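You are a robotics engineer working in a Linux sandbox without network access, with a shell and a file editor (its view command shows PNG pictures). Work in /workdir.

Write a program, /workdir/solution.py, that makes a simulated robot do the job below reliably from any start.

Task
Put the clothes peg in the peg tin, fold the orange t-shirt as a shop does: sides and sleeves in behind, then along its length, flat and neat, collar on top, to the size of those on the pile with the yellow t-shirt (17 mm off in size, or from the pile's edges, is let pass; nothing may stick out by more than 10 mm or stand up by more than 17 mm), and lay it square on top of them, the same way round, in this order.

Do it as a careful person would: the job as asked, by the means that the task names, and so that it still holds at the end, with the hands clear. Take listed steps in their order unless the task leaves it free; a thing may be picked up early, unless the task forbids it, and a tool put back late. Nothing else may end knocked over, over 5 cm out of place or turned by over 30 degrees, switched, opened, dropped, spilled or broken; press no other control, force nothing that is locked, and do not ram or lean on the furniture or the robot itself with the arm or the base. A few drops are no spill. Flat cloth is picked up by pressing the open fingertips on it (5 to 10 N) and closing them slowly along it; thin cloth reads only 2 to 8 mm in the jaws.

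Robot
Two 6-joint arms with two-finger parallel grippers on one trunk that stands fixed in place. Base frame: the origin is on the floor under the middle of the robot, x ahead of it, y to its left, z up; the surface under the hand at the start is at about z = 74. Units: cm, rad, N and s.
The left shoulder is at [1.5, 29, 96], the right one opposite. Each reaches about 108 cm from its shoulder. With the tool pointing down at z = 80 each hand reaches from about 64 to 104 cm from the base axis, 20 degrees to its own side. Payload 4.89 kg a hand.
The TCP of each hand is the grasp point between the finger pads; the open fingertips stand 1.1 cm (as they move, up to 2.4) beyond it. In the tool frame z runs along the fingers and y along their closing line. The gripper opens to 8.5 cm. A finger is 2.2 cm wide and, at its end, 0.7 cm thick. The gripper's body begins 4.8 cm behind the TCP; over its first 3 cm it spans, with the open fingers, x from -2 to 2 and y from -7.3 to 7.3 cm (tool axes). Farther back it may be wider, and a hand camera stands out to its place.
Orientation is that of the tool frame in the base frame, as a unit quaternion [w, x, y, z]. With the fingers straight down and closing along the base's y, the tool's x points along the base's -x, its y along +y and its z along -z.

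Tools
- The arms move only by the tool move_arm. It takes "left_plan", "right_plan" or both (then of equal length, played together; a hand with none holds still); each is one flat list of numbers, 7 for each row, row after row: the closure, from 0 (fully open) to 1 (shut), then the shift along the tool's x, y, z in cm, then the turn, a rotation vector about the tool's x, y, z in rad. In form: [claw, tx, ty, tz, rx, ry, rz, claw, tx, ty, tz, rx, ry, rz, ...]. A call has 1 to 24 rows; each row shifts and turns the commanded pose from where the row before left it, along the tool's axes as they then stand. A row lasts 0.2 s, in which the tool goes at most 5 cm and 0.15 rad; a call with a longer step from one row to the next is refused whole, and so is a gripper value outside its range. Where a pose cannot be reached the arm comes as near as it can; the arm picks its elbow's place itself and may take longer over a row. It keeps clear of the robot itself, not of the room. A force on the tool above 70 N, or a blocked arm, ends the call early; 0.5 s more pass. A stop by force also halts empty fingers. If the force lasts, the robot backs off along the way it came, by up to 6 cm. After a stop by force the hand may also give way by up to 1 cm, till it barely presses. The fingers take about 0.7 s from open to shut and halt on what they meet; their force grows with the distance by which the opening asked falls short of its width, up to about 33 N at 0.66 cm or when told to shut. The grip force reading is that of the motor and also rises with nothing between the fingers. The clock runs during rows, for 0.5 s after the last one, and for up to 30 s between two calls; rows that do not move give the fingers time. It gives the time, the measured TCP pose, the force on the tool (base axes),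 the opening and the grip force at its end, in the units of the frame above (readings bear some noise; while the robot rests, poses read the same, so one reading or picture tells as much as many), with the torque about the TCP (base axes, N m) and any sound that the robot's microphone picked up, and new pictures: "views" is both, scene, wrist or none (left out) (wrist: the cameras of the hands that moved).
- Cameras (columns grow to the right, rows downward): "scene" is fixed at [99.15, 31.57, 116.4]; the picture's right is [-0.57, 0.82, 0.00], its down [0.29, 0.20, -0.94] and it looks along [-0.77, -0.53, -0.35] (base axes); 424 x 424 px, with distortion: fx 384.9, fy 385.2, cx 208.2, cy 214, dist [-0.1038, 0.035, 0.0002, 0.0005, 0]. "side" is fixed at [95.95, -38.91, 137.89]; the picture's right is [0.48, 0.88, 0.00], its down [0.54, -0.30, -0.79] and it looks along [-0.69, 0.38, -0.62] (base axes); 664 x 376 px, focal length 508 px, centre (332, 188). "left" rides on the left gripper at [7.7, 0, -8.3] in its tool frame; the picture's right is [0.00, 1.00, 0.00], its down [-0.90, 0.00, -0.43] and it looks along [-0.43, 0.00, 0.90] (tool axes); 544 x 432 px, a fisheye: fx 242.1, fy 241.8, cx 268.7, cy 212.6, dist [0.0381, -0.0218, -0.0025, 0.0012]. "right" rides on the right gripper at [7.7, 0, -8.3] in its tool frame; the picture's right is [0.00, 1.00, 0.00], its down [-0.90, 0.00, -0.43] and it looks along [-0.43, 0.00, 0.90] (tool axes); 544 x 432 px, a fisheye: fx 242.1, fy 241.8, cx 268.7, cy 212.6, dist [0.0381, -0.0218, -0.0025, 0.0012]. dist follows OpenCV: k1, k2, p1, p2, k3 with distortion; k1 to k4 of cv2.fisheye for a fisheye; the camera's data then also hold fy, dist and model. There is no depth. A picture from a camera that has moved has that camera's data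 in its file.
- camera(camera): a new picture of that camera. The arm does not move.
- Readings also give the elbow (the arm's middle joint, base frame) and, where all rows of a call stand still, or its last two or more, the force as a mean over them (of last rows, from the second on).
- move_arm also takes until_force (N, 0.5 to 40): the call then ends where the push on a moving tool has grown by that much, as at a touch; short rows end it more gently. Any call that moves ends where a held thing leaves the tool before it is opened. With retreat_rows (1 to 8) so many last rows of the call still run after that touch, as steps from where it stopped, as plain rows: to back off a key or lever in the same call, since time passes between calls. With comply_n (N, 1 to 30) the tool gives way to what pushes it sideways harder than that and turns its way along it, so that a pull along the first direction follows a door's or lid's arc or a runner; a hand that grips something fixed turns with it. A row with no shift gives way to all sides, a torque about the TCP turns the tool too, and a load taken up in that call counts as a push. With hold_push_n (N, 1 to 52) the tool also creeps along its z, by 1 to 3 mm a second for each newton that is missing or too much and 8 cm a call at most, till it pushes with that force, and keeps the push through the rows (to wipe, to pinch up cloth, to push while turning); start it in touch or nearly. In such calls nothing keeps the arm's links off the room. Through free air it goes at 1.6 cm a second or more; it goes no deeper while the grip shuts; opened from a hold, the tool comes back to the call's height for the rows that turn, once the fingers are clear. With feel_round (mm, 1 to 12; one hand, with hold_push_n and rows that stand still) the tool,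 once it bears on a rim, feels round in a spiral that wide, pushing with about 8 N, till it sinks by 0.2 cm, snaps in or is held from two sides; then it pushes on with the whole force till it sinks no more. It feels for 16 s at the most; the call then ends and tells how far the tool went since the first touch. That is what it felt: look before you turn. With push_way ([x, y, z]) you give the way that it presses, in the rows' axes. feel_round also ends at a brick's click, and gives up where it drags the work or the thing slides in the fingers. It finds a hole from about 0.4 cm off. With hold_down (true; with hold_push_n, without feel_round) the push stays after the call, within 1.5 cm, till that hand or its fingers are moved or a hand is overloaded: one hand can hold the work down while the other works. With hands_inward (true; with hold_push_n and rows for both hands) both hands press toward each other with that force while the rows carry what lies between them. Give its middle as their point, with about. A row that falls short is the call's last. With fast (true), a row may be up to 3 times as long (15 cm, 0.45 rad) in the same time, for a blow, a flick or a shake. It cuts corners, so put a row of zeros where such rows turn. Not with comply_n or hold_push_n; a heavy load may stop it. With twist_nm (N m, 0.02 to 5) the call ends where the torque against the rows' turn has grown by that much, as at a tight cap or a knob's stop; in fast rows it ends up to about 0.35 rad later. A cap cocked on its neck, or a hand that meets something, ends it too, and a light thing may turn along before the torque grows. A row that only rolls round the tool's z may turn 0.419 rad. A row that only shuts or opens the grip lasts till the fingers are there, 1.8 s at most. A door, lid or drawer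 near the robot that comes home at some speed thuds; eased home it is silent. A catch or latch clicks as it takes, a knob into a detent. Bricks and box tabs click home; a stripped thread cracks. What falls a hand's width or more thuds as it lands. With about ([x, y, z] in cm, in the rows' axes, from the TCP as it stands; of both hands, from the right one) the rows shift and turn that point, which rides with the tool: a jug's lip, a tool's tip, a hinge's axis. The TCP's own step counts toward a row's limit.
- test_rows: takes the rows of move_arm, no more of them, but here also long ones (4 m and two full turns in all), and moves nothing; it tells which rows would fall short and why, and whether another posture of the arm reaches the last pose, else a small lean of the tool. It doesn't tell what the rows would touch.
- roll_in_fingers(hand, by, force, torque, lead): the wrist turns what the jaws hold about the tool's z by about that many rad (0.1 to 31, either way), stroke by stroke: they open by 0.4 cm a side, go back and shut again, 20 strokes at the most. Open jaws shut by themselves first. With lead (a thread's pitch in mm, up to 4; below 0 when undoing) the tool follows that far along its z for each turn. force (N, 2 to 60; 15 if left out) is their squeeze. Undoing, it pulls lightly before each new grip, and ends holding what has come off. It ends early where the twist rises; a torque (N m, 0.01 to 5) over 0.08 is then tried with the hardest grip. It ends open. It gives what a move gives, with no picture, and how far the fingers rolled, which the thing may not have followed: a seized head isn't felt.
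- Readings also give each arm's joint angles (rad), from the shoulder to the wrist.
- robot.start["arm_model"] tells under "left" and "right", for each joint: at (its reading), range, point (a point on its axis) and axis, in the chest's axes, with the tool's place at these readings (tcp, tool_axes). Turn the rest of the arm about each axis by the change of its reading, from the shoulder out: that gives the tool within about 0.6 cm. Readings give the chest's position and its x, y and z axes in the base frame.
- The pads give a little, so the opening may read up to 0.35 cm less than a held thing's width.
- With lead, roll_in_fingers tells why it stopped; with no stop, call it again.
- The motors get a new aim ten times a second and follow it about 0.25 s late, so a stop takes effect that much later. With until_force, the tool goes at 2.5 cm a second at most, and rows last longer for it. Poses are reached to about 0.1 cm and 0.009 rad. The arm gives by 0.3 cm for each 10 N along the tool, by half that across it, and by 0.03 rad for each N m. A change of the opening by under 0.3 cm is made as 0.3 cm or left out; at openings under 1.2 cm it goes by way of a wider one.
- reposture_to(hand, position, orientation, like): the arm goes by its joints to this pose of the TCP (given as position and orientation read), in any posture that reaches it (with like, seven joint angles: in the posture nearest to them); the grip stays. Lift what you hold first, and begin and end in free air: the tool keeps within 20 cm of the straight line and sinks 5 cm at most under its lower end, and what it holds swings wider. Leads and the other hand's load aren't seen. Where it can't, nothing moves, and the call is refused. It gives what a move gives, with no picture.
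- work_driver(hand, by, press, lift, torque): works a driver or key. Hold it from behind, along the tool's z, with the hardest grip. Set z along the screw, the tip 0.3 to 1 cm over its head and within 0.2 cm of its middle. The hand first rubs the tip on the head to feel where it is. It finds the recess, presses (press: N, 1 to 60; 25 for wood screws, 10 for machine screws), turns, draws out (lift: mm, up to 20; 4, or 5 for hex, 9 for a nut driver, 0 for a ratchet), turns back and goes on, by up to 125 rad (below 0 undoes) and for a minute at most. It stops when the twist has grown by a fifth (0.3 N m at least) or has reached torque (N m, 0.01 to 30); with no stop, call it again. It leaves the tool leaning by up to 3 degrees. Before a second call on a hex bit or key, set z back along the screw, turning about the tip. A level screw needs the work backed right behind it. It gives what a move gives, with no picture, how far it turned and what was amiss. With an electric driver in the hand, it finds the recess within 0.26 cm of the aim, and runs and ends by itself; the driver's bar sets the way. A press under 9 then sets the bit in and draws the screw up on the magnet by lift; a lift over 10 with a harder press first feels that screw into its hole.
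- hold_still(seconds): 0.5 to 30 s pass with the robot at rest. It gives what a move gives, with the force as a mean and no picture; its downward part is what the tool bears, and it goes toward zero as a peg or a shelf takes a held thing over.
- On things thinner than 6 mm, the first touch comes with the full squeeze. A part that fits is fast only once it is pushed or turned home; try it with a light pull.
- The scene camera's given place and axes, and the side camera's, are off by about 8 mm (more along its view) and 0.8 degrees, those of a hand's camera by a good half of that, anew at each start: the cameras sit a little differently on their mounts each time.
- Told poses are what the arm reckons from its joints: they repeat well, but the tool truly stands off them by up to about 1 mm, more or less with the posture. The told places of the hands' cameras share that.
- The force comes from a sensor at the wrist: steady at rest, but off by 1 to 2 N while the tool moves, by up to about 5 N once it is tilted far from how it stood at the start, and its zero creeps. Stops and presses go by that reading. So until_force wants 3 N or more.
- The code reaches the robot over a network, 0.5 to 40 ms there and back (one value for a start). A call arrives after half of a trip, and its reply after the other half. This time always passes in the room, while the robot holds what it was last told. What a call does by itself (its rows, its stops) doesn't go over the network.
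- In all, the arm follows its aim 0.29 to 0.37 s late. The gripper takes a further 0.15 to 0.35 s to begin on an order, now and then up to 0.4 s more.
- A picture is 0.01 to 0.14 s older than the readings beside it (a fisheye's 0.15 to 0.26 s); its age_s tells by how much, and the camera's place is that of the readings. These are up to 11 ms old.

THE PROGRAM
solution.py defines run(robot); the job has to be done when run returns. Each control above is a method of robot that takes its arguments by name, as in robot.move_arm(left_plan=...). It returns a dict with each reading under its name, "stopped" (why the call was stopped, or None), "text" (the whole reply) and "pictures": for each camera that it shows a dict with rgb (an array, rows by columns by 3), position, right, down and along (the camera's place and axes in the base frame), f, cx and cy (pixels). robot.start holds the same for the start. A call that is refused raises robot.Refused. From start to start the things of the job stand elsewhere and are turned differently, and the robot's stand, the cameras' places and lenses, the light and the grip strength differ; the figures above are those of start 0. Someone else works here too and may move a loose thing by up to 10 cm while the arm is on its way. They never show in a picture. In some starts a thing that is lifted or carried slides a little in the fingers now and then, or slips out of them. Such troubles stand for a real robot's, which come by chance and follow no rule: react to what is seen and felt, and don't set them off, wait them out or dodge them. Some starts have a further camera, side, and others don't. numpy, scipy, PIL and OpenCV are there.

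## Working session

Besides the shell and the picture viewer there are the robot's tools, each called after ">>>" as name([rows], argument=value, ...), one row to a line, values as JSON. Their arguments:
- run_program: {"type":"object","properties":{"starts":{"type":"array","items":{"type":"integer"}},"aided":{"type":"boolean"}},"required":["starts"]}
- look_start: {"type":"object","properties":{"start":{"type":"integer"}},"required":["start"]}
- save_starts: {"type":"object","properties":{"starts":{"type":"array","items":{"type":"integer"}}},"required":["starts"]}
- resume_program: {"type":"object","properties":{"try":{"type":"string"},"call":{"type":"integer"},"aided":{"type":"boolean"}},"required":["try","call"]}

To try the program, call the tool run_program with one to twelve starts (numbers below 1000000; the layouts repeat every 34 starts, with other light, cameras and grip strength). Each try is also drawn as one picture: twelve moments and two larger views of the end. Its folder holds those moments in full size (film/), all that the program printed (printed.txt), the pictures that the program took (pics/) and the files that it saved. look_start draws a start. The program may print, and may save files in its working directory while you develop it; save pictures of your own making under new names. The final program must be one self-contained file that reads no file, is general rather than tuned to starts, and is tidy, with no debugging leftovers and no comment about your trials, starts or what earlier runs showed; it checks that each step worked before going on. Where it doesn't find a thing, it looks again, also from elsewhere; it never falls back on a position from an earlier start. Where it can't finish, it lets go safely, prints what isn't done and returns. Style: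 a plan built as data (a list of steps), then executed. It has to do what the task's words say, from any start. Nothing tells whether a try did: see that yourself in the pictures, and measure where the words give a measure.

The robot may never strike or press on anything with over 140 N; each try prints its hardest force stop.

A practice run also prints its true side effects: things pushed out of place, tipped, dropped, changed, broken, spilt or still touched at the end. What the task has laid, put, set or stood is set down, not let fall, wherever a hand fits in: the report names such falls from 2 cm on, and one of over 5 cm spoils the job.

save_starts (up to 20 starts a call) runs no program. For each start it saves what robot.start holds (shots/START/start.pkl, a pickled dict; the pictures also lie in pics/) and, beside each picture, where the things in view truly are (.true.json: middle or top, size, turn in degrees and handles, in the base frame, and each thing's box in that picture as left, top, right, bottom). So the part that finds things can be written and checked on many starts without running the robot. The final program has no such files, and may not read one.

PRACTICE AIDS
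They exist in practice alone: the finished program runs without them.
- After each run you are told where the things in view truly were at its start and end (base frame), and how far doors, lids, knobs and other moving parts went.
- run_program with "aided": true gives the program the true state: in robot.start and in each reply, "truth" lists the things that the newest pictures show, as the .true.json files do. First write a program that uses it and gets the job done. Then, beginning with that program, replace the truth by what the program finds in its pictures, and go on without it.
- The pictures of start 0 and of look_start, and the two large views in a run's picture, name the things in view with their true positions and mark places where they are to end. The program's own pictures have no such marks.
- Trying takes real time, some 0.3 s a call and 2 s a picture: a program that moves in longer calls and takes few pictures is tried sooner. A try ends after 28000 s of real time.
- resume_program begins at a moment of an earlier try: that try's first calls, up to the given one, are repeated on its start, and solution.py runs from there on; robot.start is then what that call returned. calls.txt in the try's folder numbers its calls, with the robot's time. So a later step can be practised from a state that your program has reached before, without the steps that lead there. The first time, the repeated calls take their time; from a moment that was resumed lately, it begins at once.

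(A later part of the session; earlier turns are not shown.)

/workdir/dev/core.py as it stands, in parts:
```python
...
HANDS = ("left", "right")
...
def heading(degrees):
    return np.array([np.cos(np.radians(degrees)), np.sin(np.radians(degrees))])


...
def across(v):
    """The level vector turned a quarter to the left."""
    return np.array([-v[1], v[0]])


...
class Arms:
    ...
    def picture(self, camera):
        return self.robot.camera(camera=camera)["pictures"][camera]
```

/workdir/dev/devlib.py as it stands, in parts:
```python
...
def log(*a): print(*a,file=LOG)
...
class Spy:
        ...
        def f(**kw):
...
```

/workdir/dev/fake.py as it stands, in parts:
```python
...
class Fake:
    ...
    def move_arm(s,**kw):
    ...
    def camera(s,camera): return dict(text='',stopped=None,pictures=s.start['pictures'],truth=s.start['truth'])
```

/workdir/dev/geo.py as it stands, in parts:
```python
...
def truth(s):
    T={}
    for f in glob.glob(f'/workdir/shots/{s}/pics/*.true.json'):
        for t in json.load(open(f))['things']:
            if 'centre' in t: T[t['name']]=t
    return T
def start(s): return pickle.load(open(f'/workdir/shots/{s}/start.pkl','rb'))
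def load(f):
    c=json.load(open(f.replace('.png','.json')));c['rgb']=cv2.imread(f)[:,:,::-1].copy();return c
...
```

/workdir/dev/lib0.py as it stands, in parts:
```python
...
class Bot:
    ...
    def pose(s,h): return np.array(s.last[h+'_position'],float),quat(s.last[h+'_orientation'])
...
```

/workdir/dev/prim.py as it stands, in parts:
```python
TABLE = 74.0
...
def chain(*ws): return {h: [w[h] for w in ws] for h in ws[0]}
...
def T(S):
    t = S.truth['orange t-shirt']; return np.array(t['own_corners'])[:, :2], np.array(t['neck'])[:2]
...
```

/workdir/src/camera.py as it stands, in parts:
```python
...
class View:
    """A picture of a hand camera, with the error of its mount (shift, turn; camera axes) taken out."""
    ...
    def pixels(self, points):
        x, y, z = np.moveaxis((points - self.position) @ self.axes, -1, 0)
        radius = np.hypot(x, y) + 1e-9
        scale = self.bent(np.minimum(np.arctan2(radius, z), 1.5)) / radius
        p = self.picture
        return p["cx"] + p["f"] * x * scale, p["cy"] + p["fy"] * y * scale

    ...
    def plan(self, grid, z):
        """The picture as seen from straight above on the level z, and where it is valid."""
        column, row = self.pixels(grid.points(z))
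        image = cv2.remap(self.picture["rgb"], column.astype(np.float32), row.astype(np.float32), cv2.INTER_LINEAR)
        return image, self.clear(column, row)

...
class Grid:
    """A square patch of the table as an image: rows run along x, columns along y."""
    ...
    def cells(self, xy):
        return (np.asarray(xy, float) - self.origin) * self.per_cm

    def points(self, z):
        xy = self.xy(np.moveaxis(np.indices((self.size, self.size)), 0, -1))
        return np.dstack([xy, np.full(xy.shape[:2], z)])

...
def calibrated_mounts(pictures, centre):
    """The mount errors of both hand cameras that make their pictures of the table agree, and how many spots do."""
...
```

View /workdir/dev/m.jpg

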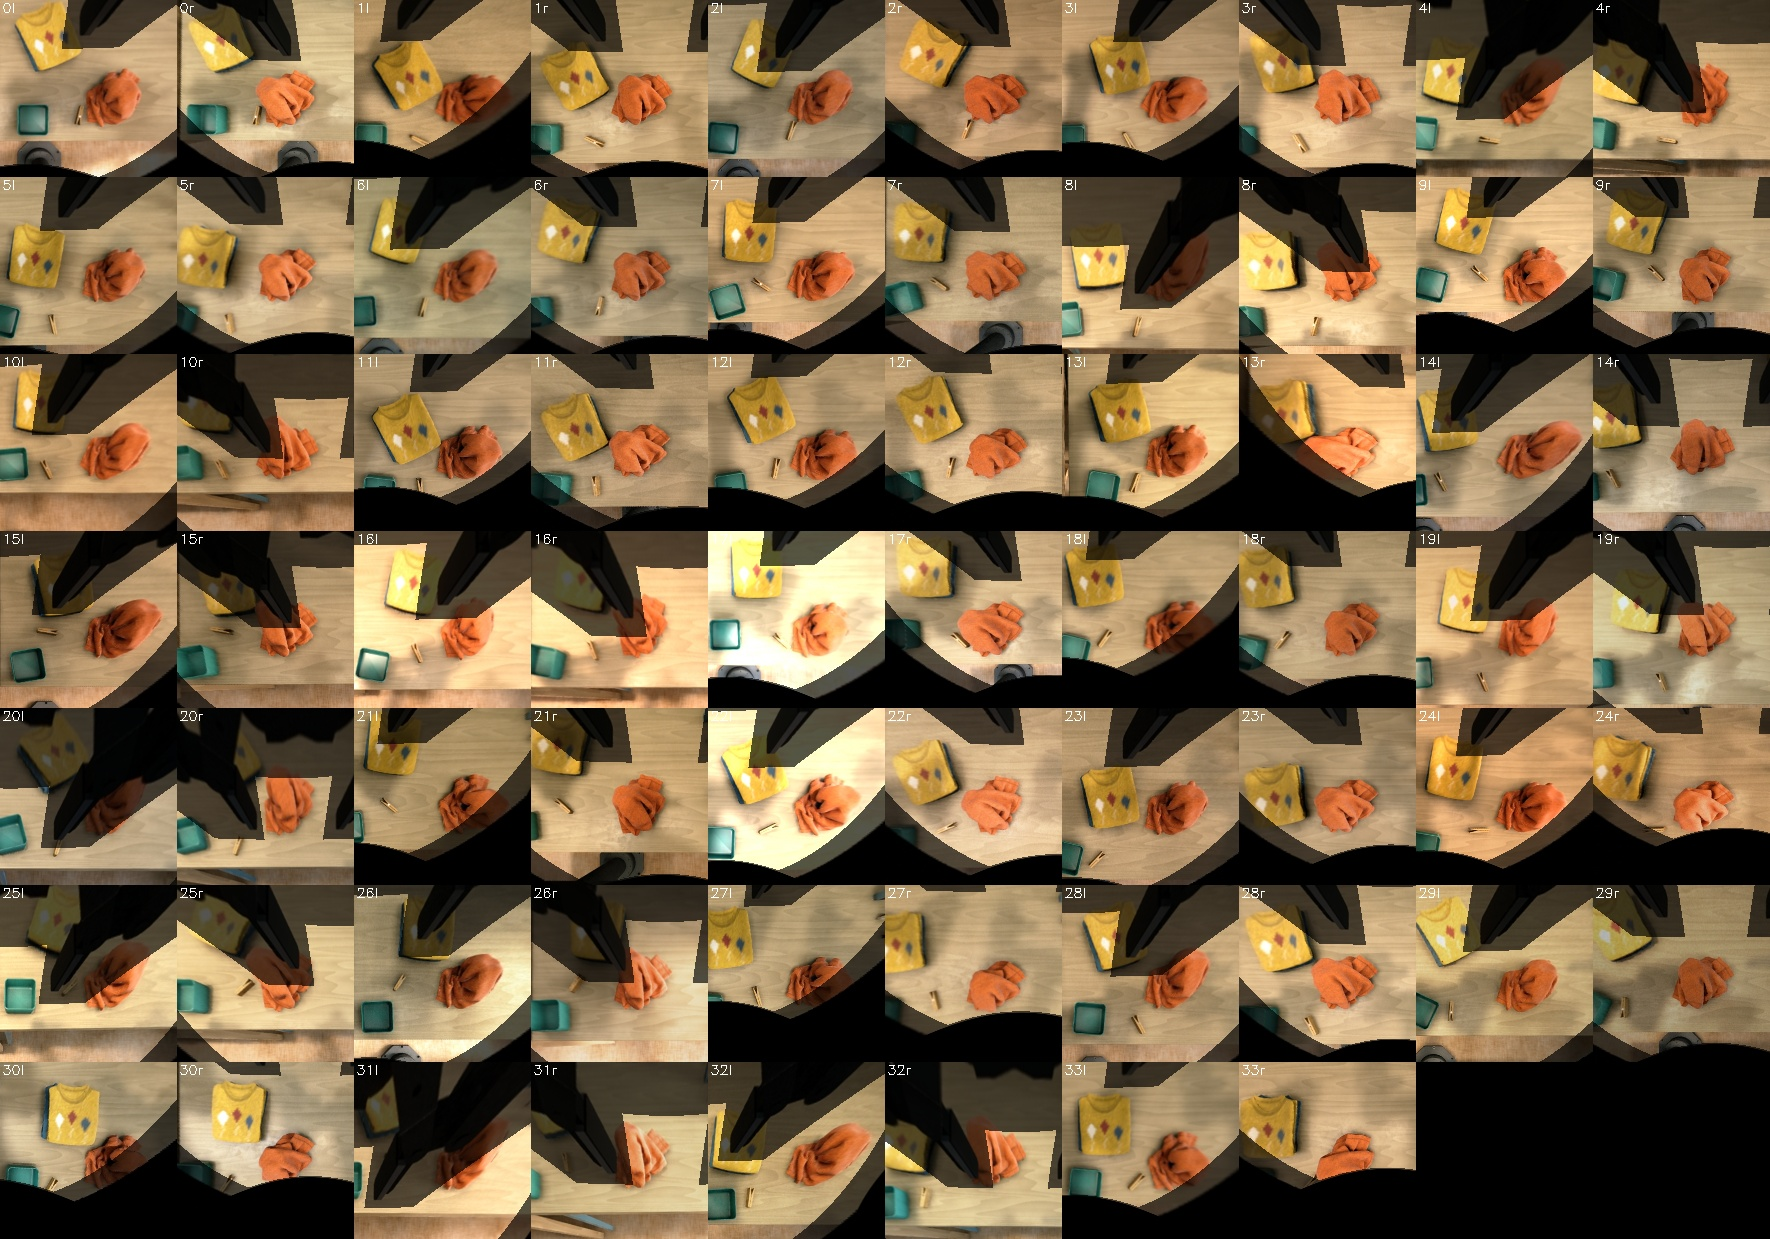

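```bash
cd /workdir; cat > dev/mounts.py <<'E'
import sys,time,itertools;sys.path.insert(0,'/workdir/dev')
from geo import *
exec(open('/workdir/dev/core.py').read());TABLE=74.;exec(open('/workdir/src/camera.py').read())
np.set_printoptions(precision=2,suppress=True,linewidth=200)
def mont(out,c,f='/workdir/dev/m.jpg'):
    out=list(out)
    while len(out)%c: out.append(out[0]*0)
    cv2.imwrite(f,np.vstack([np.hstack(out[i:i+c]) for i in range(0,len(out),c)]),[1,88])
def up(im): return np.ascontiguousarray(im[::-1,::-1,::-1])
E
python3 - <<'E'
exec(open('dev/mounts.py').read())
out=[];out2=[]
for s in (238,102,374,306):
    P=[('left' if f.endswith('l.pkl') else 'right',pickle.load(open(f,'rb'))) for f in sorted(glob.glob(f'runs/007_start{s}/p*cal*'))]
    m,n=calibrated_mounts(P,(62,-15));pickle.dump((P,m),open(f'/tmp/cal{s}.pkl','wb'))
    t=P[0][1]['truth']['folded yellow t-shirt'];c=np.array(t['centre'][:2]);g=heading(t['yaw']+90)
    for k in (2,4,8) if s in(238,102) else ():
        G=Grid((0,0),15,15);pts=G.points(77.4);pts[...,:2]=c+pts[...,:1]*g+pts[...,1:2]*across(g)
        v=View(P[k][1],m['left']);a,b=v.pixels(pts);im=cv2.remap(v.picture['rgb'],a.astype('f'),b.astype('f'),2)
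        cv2.rectangle(im,tuple(int(x) for x in G.cells((-11.45,-9.45))[::-1]),tuple(int(x) for x in G.cells((11.45,9.45))[::-1]),(0,0,255));out.append(up(im))
    for k in (0,1,7):
        out2.append(up(View(P[k][1],m[P[k][0]]).plan(Grid((47,-3),15,15),75)[0]))
mont(out[:4]+out2[::3]+out2[2::3],4)
E
```

```text
(no output)
```

View /workdir/dev/m.jpg

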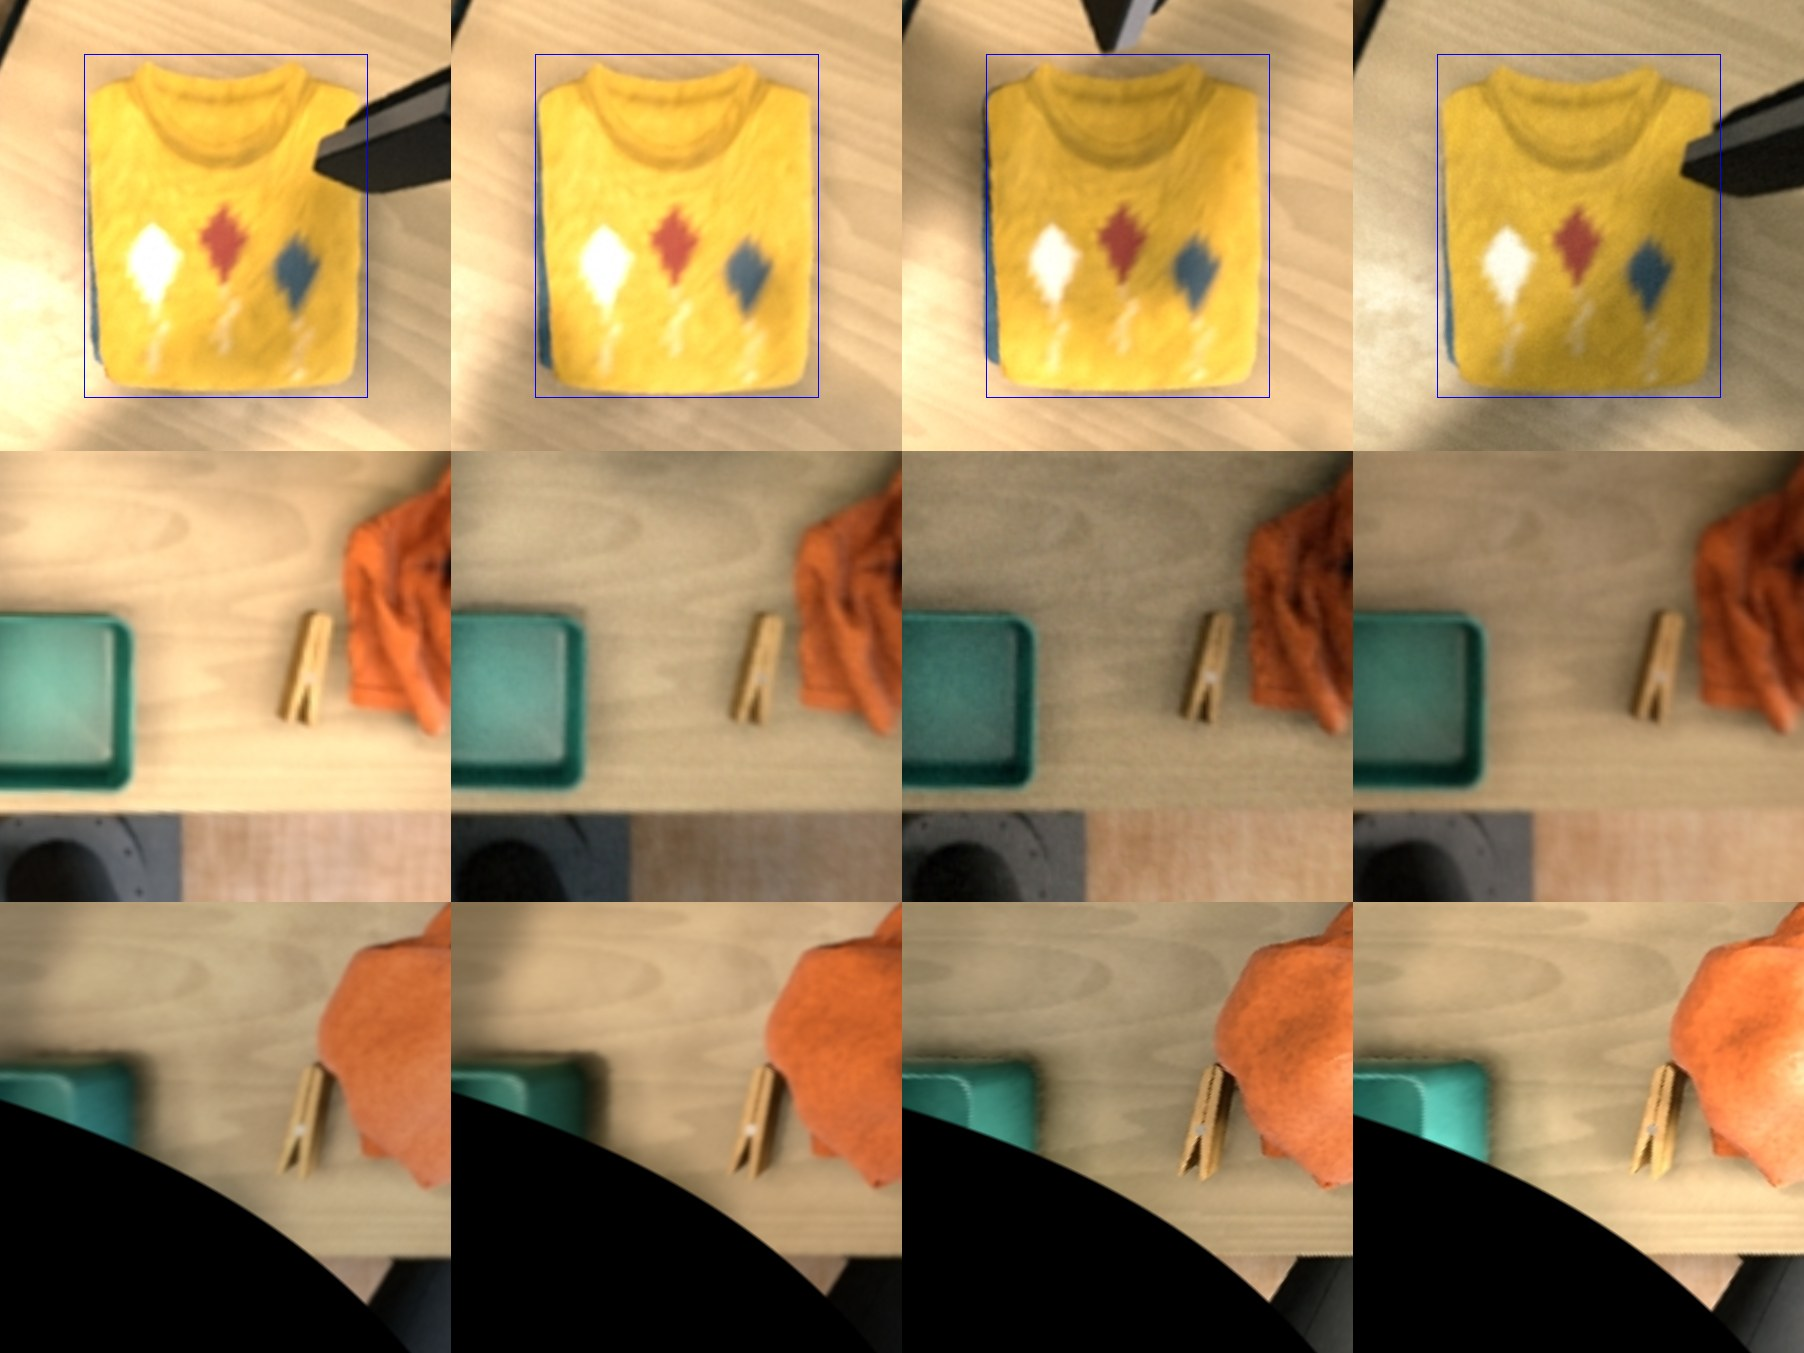

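```bash
cd /workdir; python3 - <<'E'
exec(open('dev/mounts.py').read())
def tints(im,ok):
    L=np.log(cv2.GaussianBlur(im.astype('f'),(0,0),.7)+6);r,y=L[...,0]-L[...,1],L[...,1]-L[...,2]
    w=ok&(r>-.1)&(r<.35)&(y>0)&(y<.65)&(L[...,1]>4)
    return r-np.median(r[w]),y-np.median(y[w]),L[...,1]-np.median(L[...,1][w]),(np.median(r[w]),np.median(y[w]))
out=[]
for s in (238,306):
    P,m=pickle.load(open(f'/tmp/cal{s}.pkl','rb'));G=Grid((54,-20),17,10);M=[];ims=[]
    for h,p in P:
        im,ok=View(p,m[h]).plan(G,74.3);r,y,l,ref=tints(im,ok);M.append(np.where(ok,r>.22,np.nan));ims.append(im)
    M=np.array(M);foot=np.nanmin(M,0)>0
    a=(np.nanmean(M,0)*200).astype('u1');a[foot]=255;a=np.dstack([a]*3)
    for c in P[0][1]['truth']['orange t-shirt']['own_corners']: cv2.circle(a,tuple(int(x) for x in G.cells(c[:2])[::-1]),3,(255,0,0),-1)
    out+=[up(a)]+[up(ims[k]) for k in(1,3,5,7)]
mont(out,5)
for s in (0,6,16,17,22,24,13,26,31,19):
    st=start(s);T=truth(s);c=np.array(T['orange t-shirt']['centre'][:2])
    for h in HANDS:
        g=Grid(c+[4,8],30,4);im,ok=View(st['pictures'][h]).plan(g,74.5);r,y,l,ref=tints(im,ok)
        near=(np.linalg.norm(g.points(0)[...,:2]-c,axis=2)<6)&ok
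        if near.sum()>50: print(s,h,np.array(ref),'r',np.percentile(r[near],[1,10,50,90]),'y',np.percentile(y[near],[1,10,50,90]),'l',np.percentile(l[near],[10,50,90]))
E
```

```text
0 left [0.17 0.27] r [0.49 0.53 0.6  0.74] y [0.24 0.37 0.5  0.59] l [-1.33 -0.85 -0.44]
0 right [0.12 0.28] r [0.34 0.37 0.45 0.59] y [0.12 0.2  0.32 0.48] l [-0.58 -0.23 -0.13]
6 left [0.08 0.27] r [0.5  0.57 0.65 0.76] y [0.22 0.34 0.52 0.63] l [-1.44 -0.94 -0.58]
6 right [0.11 0.25] r [0.39 0.45 0.52 0.63] y [0.05 0.16 0.35 0.46] l [-0.8  -0.37 -0.27]
16 left [0.16 0.31] r [0.34 0.47 0.6  0.73] y [0.17 0.27 0.43 0.58] l [-1.14 -0.71 -0.48]
16 right [0.19 0.32] r [0.36 0.43 0.52 0.67] y [0.16 0.23 0.35 0.49] l [-1.05 -0.57 -0.43]
17 left [0.02 0.22] r [0.26 0.32 0.59 0.77] y [0.15 0.28 0.39 0.48] l [-1.21 -0.61 -0.32]
17 right [0.14 0.26] r [0.44 0.46 0.51 0.59] y [0.11 0.2  0.32 0.41] l [-0.69 -0.46 -0.3 ]
22 left [0.03 0.23] r [0.35 0.55 0.69 0.89] y [-0.3   0.2   0.43  0.55] l [-1.7  -0.92 -0.58]
22 right [0.16 0.25] r [0.32 0.34 0.41 0.53] y [0.13 0.18 0.24 0.37] l [-0.49 -0.28 -0.19]
24 left [0.28 0.39] r [0.48 0.58 0.69 0.92] y [-0.02  0.27  0.56  0.72] l [-1.88 -1.14 -0.81]
24 right [0.24 0.36] r [0.04 0.1  0.28 0.52] y [-0.07 -0.02  0.1   0.43] l [-0.38 -0.04  0.16]
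13 left [0.16 0.35] r [0.49 0.57 0.67 0.87] y [-0.01  0.28  0.53  0.65] l [-1.87 -1.18 -0.83]
13 right [0.23 0.37] r [0.06 0.14 0.23 0.41] y [0.01 0.04 0.11 0.25] l [-0.4 -0.2 -0.1]
26 left [0.11 0.27] r [0.47 0.58 0.72 0.89] y [0.14 0.25 0.52 0.67] l [-1.91 -1.23 -0.86]
26 right [0.15 0.27] r [0.19 0.26 0.48 0.67] y [0.04 0.09 0.34 0.49] l [-0.91 -0.35 -0.08]
31 left [0.16 0.3 ] r [0.55 0.58 0.64 0.76] y [0.33 0.41 0.54 0.67] l [-1.24 -0.95 -0.81]
31 right [0.12 0.3 ] r [0.07 0.13 0.32 0.64] y [-0.05 -0.01  0.16  0.48] l [-0.89 -0.23 -0.02]
19 left [0.21 0.33] r [0.39 0.45 0.57 0.69] y [0.18 0.27 0.43 0.56] l [-1.04 -0.63 -0.27]
19 right [0.1  0.26] r [0.4  0.43 0.46 0.61] y [0.12 0.23 0.33 0.45] l [-0.73 -0.33 -0.27]
```

View /workdir/dev/m.jpg

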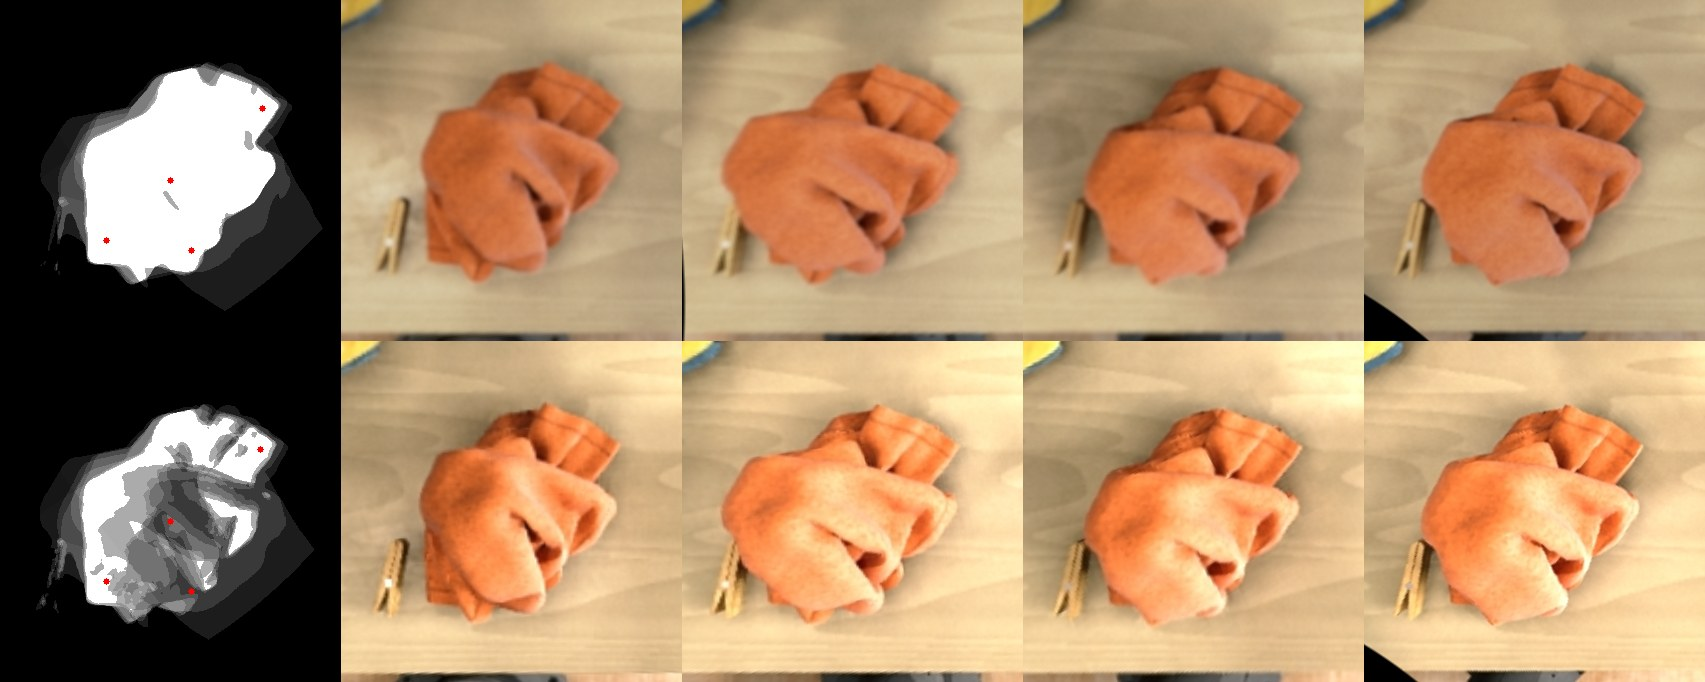

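```bash
cd /workdir; python3 - <<'E'
exec(open('dev/mounts.py').read())
def tints(im,ok):
    L=np.log(cv2.GaussianBlur(im.astype('f'),(0,0),.7)+6);r,y=L[...,0]-L[...,1],L[...,1]-L[...,2]
    w=ok&(r>-.1)&(r<.35)&(y>0)&(y<.65)&(L[...,1]>4)
    return r-np.median(r[w]),y-np.median(y[w]),L[...,1]-np.median(L[...,1][w]),(np.median(r[w]),np.median(y[w]))
out=[];o2=[];o3=[]
for s,h in ((17,'left'),(22,'left'),(24,'right'),(13,'right'),(31,'right'),(7,'right'),(26,'right'),(6,'left')):
    st=start(s);T=truth(s);c=np.array(T['orange t-shirt']['centre'][:2])
    g=Grid(c+[0,10],28,4);im,ok=View(st['pictures'][h]).plan(g,74.5);r,y,l,ref=tints(im,ok)
    f=r-.5*y;out.append(up(im));o2.append(cv2.applyColorMap(np.clip(128+f*400,0,255).astype('u1')[::-1,::-1],cv2.COLORMAP_TURBO));o3.append(cv2.applyColorMap(np.clip(128+y*200,0,255).astype('u1')[::-1,::-1],cv2.COLORMAP_TURBO))
mont(out+o2+o3,8)
E
```

```text
(no output)
```

View /workdir/dev/m.jpg

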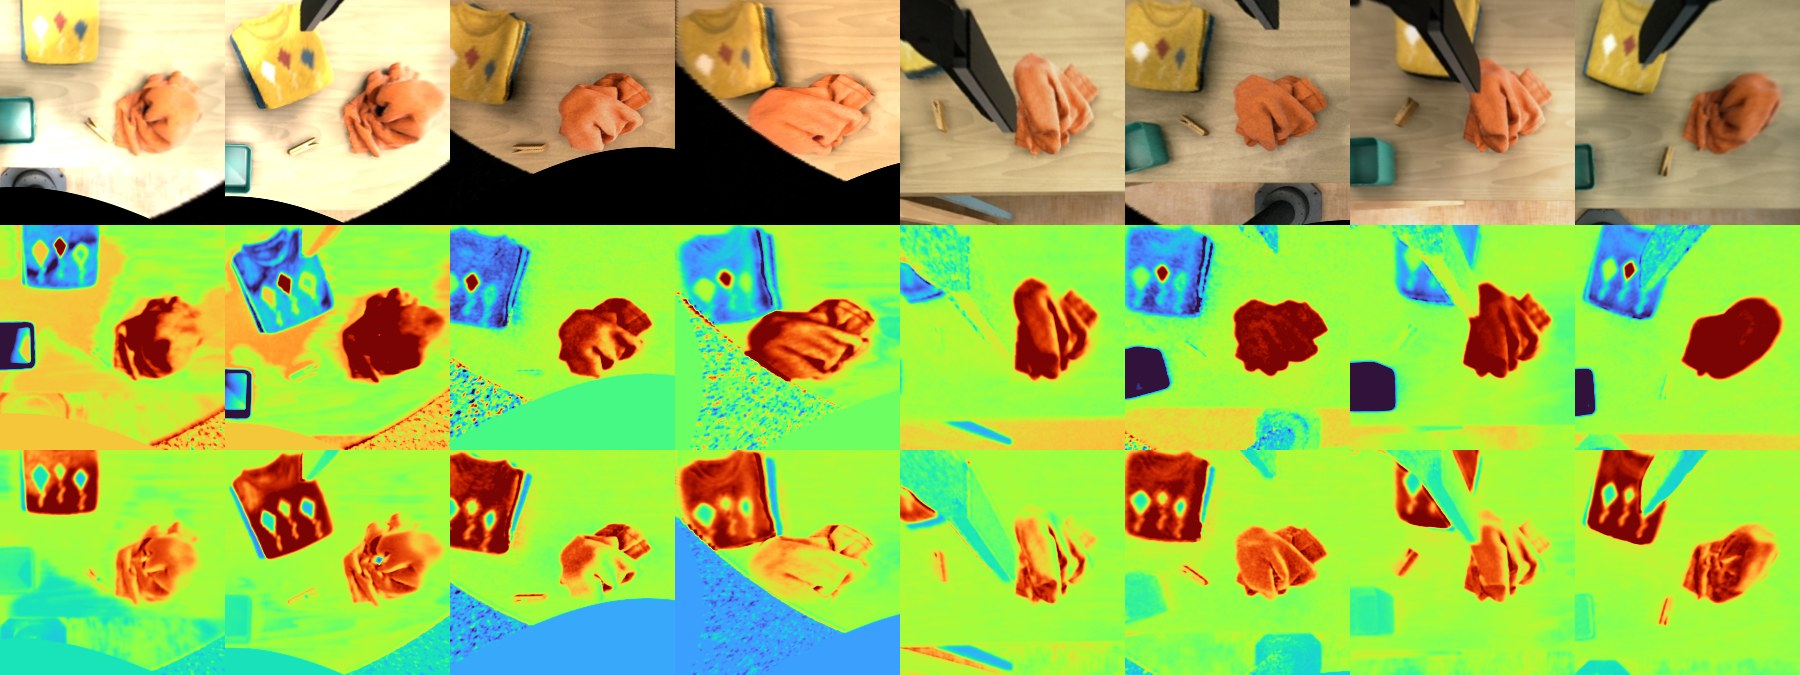

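```bash
cd /workdir; cat > src/a_arms.py <<'E'
"""Puts the clothes peg in its tin, folds the orange t-shirt as a shop does and lays it on the pile.

Lengths are in cm and in the base frame; angles are in degrees unless said otherwise.
"""
import itertools
from collections import namedtuple

import cv2
import numpy as np
from scipy import ndimage, optimize
from scipy.spatial.transform import Rotation

TABLE = 74.0
UP = np.array([0.0, 0.0, 1.0])


class Trouble(Exception):
    """A step did not work out."""


# ---------------------------------------------------------------- geometry

def norm(v):
    return np.linalg.norm(v, axis=-1)


def unit(v):
    return np.asarray(v, float) / (norm(v) + 1e-12)


def heading(degrees):
    return np.array([np.cos(np.radians(degrees)), np.sin(np.radians(degrees))])


def bearing(v):
    return np.degrees(np.arctan2(v[1], v[0]))


def across(v):
    """The level vector turned a quarter to the left."""
    return np.array([-v[1], v[0]])


def wrap(degrees):
    return (degrees + 180.0) % 360.0 - 180.0


def at(xy, z):
    return np.array([xy[0], xy[1], z], float)


def turned(rotvec):
    return cv2.Rodrigues(np.asarray(rotvec, float))[0]


def spaced(corners, step):
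    """Points along a line through the corners, about a step apart."""
    corners = np.asarray(corners, float)
    return np.vstack([np.linspace(a, b, max(1, round(norm(b - a) / step)), endpoint=False)
                      for a, b in zip(corners, corners[1:])] + [corners[-1:]])


def mirrored(half):
    """The whole of an outline from its left half."""
    half = np.asarray(half, float)
    return np.vstack([half, half[::-1] * (1, -1)])


class Frame:
    """A place and a direction on the table; its coordinates run ahead and to the left."""

    def __init__(self, origin, angle):
        self.origin, self.angle = np.asarray(origin, float), wrap(angle)
        self.ahead = heading(angle)
        self.left = across(self.ahead)

    def world(self, local):
        return self.origin + np.asarray(local, float) @ [self.ahead, self.left]

    def local(self, xy):
        return (np.asarray(xy, float) - self.origin) @ np.transpose([self.ahead, self.left])

    def moved(self, ahead, left=0.0, turn=0.0):
        return Frame(self.world((ahead, left)), self.angle + turn)


# ---------------------------------------------------------------- the arms

HANDS = ("left", "right")
SIDE = {"left": 1, "right": -1}
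OTHER = {"left": "right", "right": "left"}
SHOULDER = {"left": np.array([6.0, 42.0, 96.0]), "right": np.array([6.0, -42.0, 96.0])}
UPPER_ARM, FOREARM, WRIST_OFFSET, WRIST_LINK, HAND_LENGTH = 42.5, 39.2, 13.4, 10.0, 24.2
FINGER_TIP = 2.4                          # how far the nearly shut fingertips stand beyond the TCP
CAMERA = np.array([7.7, 0.0, -10.7])      # from the fingertips, in the tool's axes
FULL_OPENING = 8.5
ROW_SHIFT, ROW_TURN, ROWS_PER_CALL = 4.8, 0.145, 24


def pointing_down(yaw):
    """Tool axes with the fingers down; at yaw 0 they close along y and the camera is on the robot's side."""
    return turned(np.radians(yaw) * UP) @ np.diag([-1.0, 1.0, -1.0])


def leaned(axes, degrees, toward):
    """The tool's axes with the fingers swung toward a level direction."""
    return turned(np.radians(degrees) * np.array([toward[1], -toward[0], 0.0])) @ axes


def yaw_of(axes):
    """The yaw that the tool has once it is stood upright."""
    slant = norm(axes[:2, 2])
    upright = leaned(axes, -np.degrees(np.arctan2(slant, -axes[2, 2])), unit(axes[:2, 2]))
    return bearing(-upright[:2, 0])


def outward_of(hand, xy):
    return unit(xy[:2] - SHOULDER[hand][:2])


def posture(hand, tip, axes):
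    """Spare reach, wrist roll and the wrist's distance from the shoulder's axis for a fingertip pose."""
    wrist = tip - (HAND_LENGTH + FINGER_TIP) * axes[:, 2] - SHOULDER[hand]
    radius = norm(wrist[:2])
    out = heading(bearing(wrist) + SIDE[hand] * np.degrees(np.arcsin(min(1.0, WRIST_OFFSET / radius))))
    link = unit(np.cross(axes[:, 2], at(across(out), 0)))
    inner = wrist - WRIST_LINK * link
    spare = UPPER_ARM + FOREARM - np.hypot(inner[:2] @ out, inner[2])
    return spare, bearing((-link @ axes[:, 0], -link @ axes[:, 1])), radius


def reachable(hand, tip, axes):
    """The pose with the tool leaned as little as it takes to keep the arm from stretching or cramping."""
    for lean in range(0, 76, 2):
        for tried in (leaned(axes, way * lean, outward_of(hand, tip)) for way in (1, -1)):
            spare, _, radius = posture(hand, tip, tried)
            if spare >= 1.8 and radius >= 33:
                return tip, tried
    raise Trouble(f"the {hand} hand does not reach {np.round(tip)}")


class Arms:
    """Moves the fingertips of one or both hands through points of the base frame."""

    def __init__(self, robot):
        self.robot = robot
        self.reading = robot.start
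        self.aim = {hand: self.measured(hand) for hand in HANDS}
        self.opening = {hand: self.width(hand) if self.width(hand) > 1.4 else 0.0 for hand in HANDS}

    def measured(self, hand):
        w, x, y, z = self.reading[hand + "_orientation"]
        axes = Rotation.from_quat([x, y, z, w]).as_matrix()
        return np.array(self.reading[hand + "_position"]) + FINGER_TIP * axes[:, 2], axes

    def tip(self, hand):
        return self.aim[hand][0]

    def axes(self, hand):
        return self.aim[hand][1]

    def width(self, hand):
        return self.reading[hand + "_gripper_width"]

    def force(self, hand):
        return np.array(self.reading.get(hand + "_mean force", self.reading[hand + "_force"]))

    def move(self, paths, step=ROW_SHIFT, rest=0, **options):
        """Plays, for each hand, a list of (tip, axes, opening); what is None or left out stays as it is."""
        states = {hand: [(*self.aim[hand], self.opening[hand])] for hand in paths}
        for points in zip(*paths.values()):
            legs = {}
            for hand, point in zip(paths, points):
                start = states[hand][-1]
                goal = [old if new is None else new for old, new in zip(start, (*point, None, None, None))]
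                legs[hand] = (start, goal, Rotation.from_matrix(start[1].T @ goal[1]).as_rotvec())
            count = int(np.ceil(max(max((norm(b[0] - a[0]) + FINGER_TIP * norm(turn[:2])) / step, norm(turn) / ROW_TURN, 1)
                                    for a, b, turn in legs.values())))
            for hand, (a, b, turn) in legs.items():
                states[hand] += [(a[0] + s * (b[0] - a[0]), a[1] @ turned(s * turn), a[2] + s * (b[2] - a[2]))
                                 for s in np.arange(1, count + 1) / count]
        self.play({hand: chain + chain[-1:] * rest for hand, chain in states.items()}, **options)

    def play(self, states, **options):
        for first in range(0, len(next(iter(states.values()))) - 1, ROWS_PER_CALL):
            parts = {hand: chain[first:first + ROWS_PER_CALL + 1] for hand, chain in states.items()}
            plans = {hand + "_plan": [float(v) for a, b in zip(part, part[1:]) for v in self.row(a, b)]
                     for hand, part in parts.items()}
            try:
                self.reading = self.robot.move_arm(**plans, **options)
            except self.robot.Refused as refusal:
                raise Trouble(f"a move was refused: {refusal}")
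            for hand, part in parts.items():
                self.aim[hand], self.opening[hand] = part[-1][:2], part[-1][2]
            short = "out of reach" in self.reading["text"]
            if short or self.reading["stopped"]:
                self.aim.update({hand: self.measured(hand) for hand in states})
                if short or "until_force" not in options:
                    raise Trouble(f"a move ended early: {self.reading['stopped'] or 'out of reach'}")
                return

    @staticmethod
    def row(a, b):
        shift = (b[0] - FINGER_TIP * b[1][:, 2]) - (a[0] - FINGER_TIP * a[1][:, 2])
        closure = np.clip(1 - b[2] / FULL_OPENING, 0, 1)
        return [closure, *(a[1].T @ shift), *Rotation.from_matrix(a[1].T @ b[1]).as_rotvec()]

    def travel(self, goals, **options):
        """Takes hands through free air to (tip, axes, opening), rolling the way that their wrists allow."""
        paths = {}
        for hand, (tip, axes, *opening) in goals.items():
            here, there = self.aim[hand], (tip, axes)
            roll = posture(hand, *there)[1] - posture(hand, *here)[1]
            turn = wrap(yaw_of(axes) - yaw_of(here[1]))
            turn += 360 * round((roll - turn) / 360)
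            middle = (here[0] + tip) / 2
            middle[2] = max(middle[2], min(max(here[0][2], tip[2]), TABLE + 17))
            slant = (here[1][:2, 2] + axes[:2, 2]) / 2
            halfway = leaned(pointing_down(yaw_of(here[1]) + turn / 2), np.degrees(np.arcsin(norm(slant))), unit(slant))
            paths[hand] = [(*reachable(hand, middle, halfway), *opening), there]
        self.move(paths, **options)

    def picture(self, hand):
        return self.robot.camera(camera=hand)["pictures"][hand]
E
python3 - <<'E'
exec(open('/workdir/src/a_arms.py').read())
for y in (0,30,-30,100): print(y,posture('right',at((60,-42),80),pointing_down(y)),yaw_of(leaned(pointing_down(y),30,heading(70))))
E
grep -h "^TXT" runs/0*/log.txt | sed 's/^TXT [0-9]* //' | sed 's/[0-9.]\+/N/g' | sort | uniq -c | sort -rn | head -20; grep -h " w0.0[0-9]\| w-0" runs/0*/log.txt | head -5 | cut -c1-250
```

```text
0 (np.float64(38.08142439475615), np.float64(14.367956151098042), np.float64(54.0)) 6.240399008078176e-16
30 (np.float64(38.08142439475615), np.float64(44.367956151098035), np.float64(54.0)) 29.999999999999996
-30 (np.float64(38.08142439475615), np.float64(-15.632043848901953), np.float64(54.0)) -29.999999999999993
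100 (np.float64(38.08142439475615), np.float64(114.36795615109804), np.float64(54.0)) 100.0
    111 stops so far: N, the hardest at N N
     36 TXT left hand out of reach, approached as far as the arm can: row N (row N: joint N at its end (N is at the shoulder); short by N cm and N rad)
     30 stopped in row N (right hand): the force on the tool changed by as much as was asked; the commanded pose now lies on the row's line, as far along as the tool got
     28 left hand out of reach, approached as far as the arm can: row N (row N: joint N at its end (N is at the shoulder); short by N cm and N rad)
      7 right hand out of reach, approached as far as the arm can: row N (row N: joint N at its end (N is at the shoulder); short by N cm and N rad)
      6 stops so far: N
      6 stopped in row N (right hand): the force on the tool passed its limit at N N (the readings are from after the stop); the commanded pose is now the measured one
      5 right hand out of reach, approached as far as the arm can: row N (row N: the arm would meet the robot's body; short by N cm and N rad)
      3 stopped in row N (right hand): the held thing left the tool; the commanded pose is now the measured one
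      3 stopped in row N (left hand): the held thing left the tool; the commanded pose is now the measured one
      3 stopped in row N (left hand): the force on the tool changed by as much as was asked; the commanded pose now lies on the row's line, as far along as the tool got
      2 right hand out of reach, approached as far as the arm can: row N (row N: the arm would meet the other arm; short by N cm and N rad)
      2 left hand out of reach, approached as far as the arm can: row N (row N: the arm would meet the other arm; short by N cm and N rad)
      1 stopped in row N (left hand): the force on the tool passed its limit at N N (the readings are from after the stop) (hand on the other arm); the commanded pose is now the measured one
      1 stopped in row N (left hand): the arm was blocked (hand on the other arm); the commanded pose is now the measured one
[25] pinched t 51.6 | l [43.26, -17.96, 76.66] F[-1.7, 0.2, 3.5] w0.08 g29.3 e[-0.01, -0.08, 0.27] | r [45.9, -45.66, 76.77] F[-1.7, 0.2, 4.6] w0.36 g3.3 e[-0.02, -0.06, 0.14]
[27] held t 52.8 | l [47.25, -17.49, 84.49] F[-0.2, 0.3, -0.7] w0.08 g28.6 e[0.0, 0.0, 0.0] | r [49.87, -45.19, 84.46] F[0.2, 0.3, 0.0] w0.0 g23.1 e[0.0, 0.0, 0.0]
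[38] pinched t 72.8 | l [52.1, 8.19, 102.28] F[0.0, 0.4, -0.8] w2.48 g0.1 e[0.09, 0.17, -0.12] | r [69.89, -13.15, 77.02] F[-0.1, 1.6, 4.9] w0.08 g28.9 e[0.04, 0.07, 0.24]
[86] pinched t 157.3 | l [52.2, -26.01, 76.92] F[-0.9, 0.1, 1.4] w0.2 g13.2 e[-0.14, 0.05, 0.02] | r [52.12, -39.31, 77.02] F[-1.8, -0.2, 0.4] w0.03 g33.1 e[-0.02, 0.06, 0.06]
[89] carry t 158.4 | l [51.91, -26.35, 78.54] F[-2.9, 0.4, 0.4] w0.2 g13.5 e[0.0, 0.0, 0.0] | r [52.93, -37.14, 79.18] F[-0.8, 4.7, 0.3] w0.03 g32.9 e[0.0, 0.0, 0.0]
```

```bash
cd /workdir; grep -h "^TXT.*joint" runs/0*/log.txt | sed 's/^TXT [0-9]* //' | grep -o "^[a-z]* hand\|joint [0-9]" | paste - - | sort | uniq -c; grep -l "^TXT.*joint" runs/0*/log.txt | tr '\n' ' '; grep -h "pinched" runs/014*/log.txt | grep -o " w0\.[0-9]* g[0-9.]*" | sort | awk '{print $1}' | uniq -c | head -12; grep -h -A12 "w0.08 g29.3" runs/0*/log.txt | cut -c1-200; python3 - <<'E'
import pickle
s=pickle.load(open('/workdir/shots/0/start.pkl','rb'));m=s['arm_model']['left']
print([ (j['range']) for j in m['joints']] if 'joints' in m else m)
E
```

```text
     18 joint 3	joint 3
     28 left hand	joint 3
      3 right hand	joint 3
      4 right hand	joint 6
runs/006_start0/log.txt runs/006_start102/log.txt runs/006_start136/log.txt runs/006_start170/log.txt runs/006_start204/log.txt runs/006_start238/log.txt runs/006_start272/log.txt runs/006_start306/log.txt runs/006_start34/log.txt runs/006_start340/log.txt runs/006_start374/log.txt runs/006_start68/log.txt runs/007_start0/log.txt runs/007_start102/log.txt runs/007_start136/log.txt runs/007_start170/log.txt runs/007_start204/log.txt runs/007_start238/log.txt runs/007_start272/log.txt runs/007_start306/log.txt runs/007_start34/log.txt runs/007_start374/log.txt runs/007_start68/log.txt runs/010_start204/log.txt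 runs/012_start204/log.txt runs/013_start204/log.txt       1 w0.11
      4 w0.15
      3 w0.16
      1 w0.17
      2 w0.19
      8 w0.2
      1 w0.21
      5 w0.22
      8 w0.23
      8 w0.24
      4 w0.25
      2 w0.27
[25] pinched t 51.6 | l [43.26, -17.96, 76.66] F[-1.7, 0.2, 3.5] w0.08 g29.3 e[-0.01, -0.08, 0.27] | r [45.9, -45.66, 76.77] F[-1.7, 0.2, 4.6] w0.36 g3.3 e[-0.02, -0.06, 0.14]
       [[41.8, -16.6, 74.2], [45.1, -47.0, 74.1], [70.0, -52.7, 75.7], [70.9, -10.9, 75.0]] neck [58.5, -32.3, 74.9] top 77.4 open 0.66
TXT 26 stopped in row 2 (right hand): the held thing left the tool; the commanded pose is now the measured one
[27] held t 52.8 | l [47.25, -17.49, 84.49] F[-0.2, 0.3, -0.7] w0.08 g28.6 e[0.0, 0.0, 0.0] | r [49.87, -45.19, 84.46] F[0.2, 0.3, 0.0] w0.0 g23.1 e[0.0, 0.0, 0.0]
       [[46.3, -19.0, 81.6], [44.6, -46.3, 74.2], [70.0, -52.7, 75.7], [70.9, -10.9, 75.0]] neck [58.5, -32.3, 74.9] top 82.4 open 0.63
TXT 28 stopped in row 5 (left hand): the held thing left the tool; the commanded pose is now the measured one
[29] down t 58.8 | l [79.72, -17.82, 77.18] F[-0.4, 0.4, -0.6] w0.0 g21.0 e[0.0, 0.03, 0.01] | r [80.02, -45.84, 77.18] F[-0.5, 0.6, 0.0] w0.0 g23.3 e[0.02, 0.08, -0.02]
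       [[44.0, -16.4, 74.2], [44.1, -43.4, 75.7], [69.4, -52.9, 75.7], [70.9, -10.9, 75.0]] neck [58.4, -32.2, 74.6] top 78.4 open 0.6
TXT 31 left hand out of reach, approached as far as the arm can: row 2 (row 2: joint 3 at its end (1 is at the shoulder); short by 1.2 cm and 0.0 rad)
[33] look hemlay t 64.7 | l [52.16, 8.19, 102.25] F[0.0, -0.1, -0.2] w2.48 g0.1 e[0.16, 0.17, -0.15] | r [62.48, -31.96, 110.36] F[0.0, -0.2, -0.1] w8.52 g0.0 e[0.06, 0.03, -0.0]
       [[44.0, -16.4, 74.2], [44.1, -43.4, 75.7], [69.4, -52.9, 75.7], [70.9, -10.9, 75.0]] neck [58.4, -32.2, 74.6] top 78.4 open 0.6
   press {'right': (np.float64(12.4), np.float64(74.0))}
   press {'right': (np.float64(8.9), np.float64(74.21))}
{'at': [0.33179, 0.1775, 0.0, 1.51442, 1.69245, 1.5701, 0.33336], 'range': [[-2.96706, 2.96706], [-1.65806, 1.95477], [0.0, 0.0], [0.03491, 2.86234], [-1.15192, 4.76475], [-2.96706, 2.96706], [-3.05433, 3.05433]], 'point': [[6.0, 42.0, 0.0], [1.5, 28.95, 0.0], [1.5, 28.95, 0.0], [12.87, 38.89, 41.83], [49.66, 26.22, 37.09], [45.52, 14.21, 37.09], [54.98, 10.94, 27.1]], 'axis': [[0.0, 0.0, -1.0], [0.3258, 0.9455, 0.0], [0.0, 0.0, 0.0], [0.3258, 0.9455, 0.0], [-0.3258, -0.9455, 0.0], [0.9455, -0.3258, 0.0005], [-0.0002, 0.0008, 1.0]], 'slides': [False, False, False, False, False, False, False], 'tcp': [54.98, 10.93, 12.89], 'tool_axes': [[-1.0, -0.0015, -0.0002], [-0.0015, 1.0, -0.0008], [0.0002, -0.0008, -1.0]]}
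```

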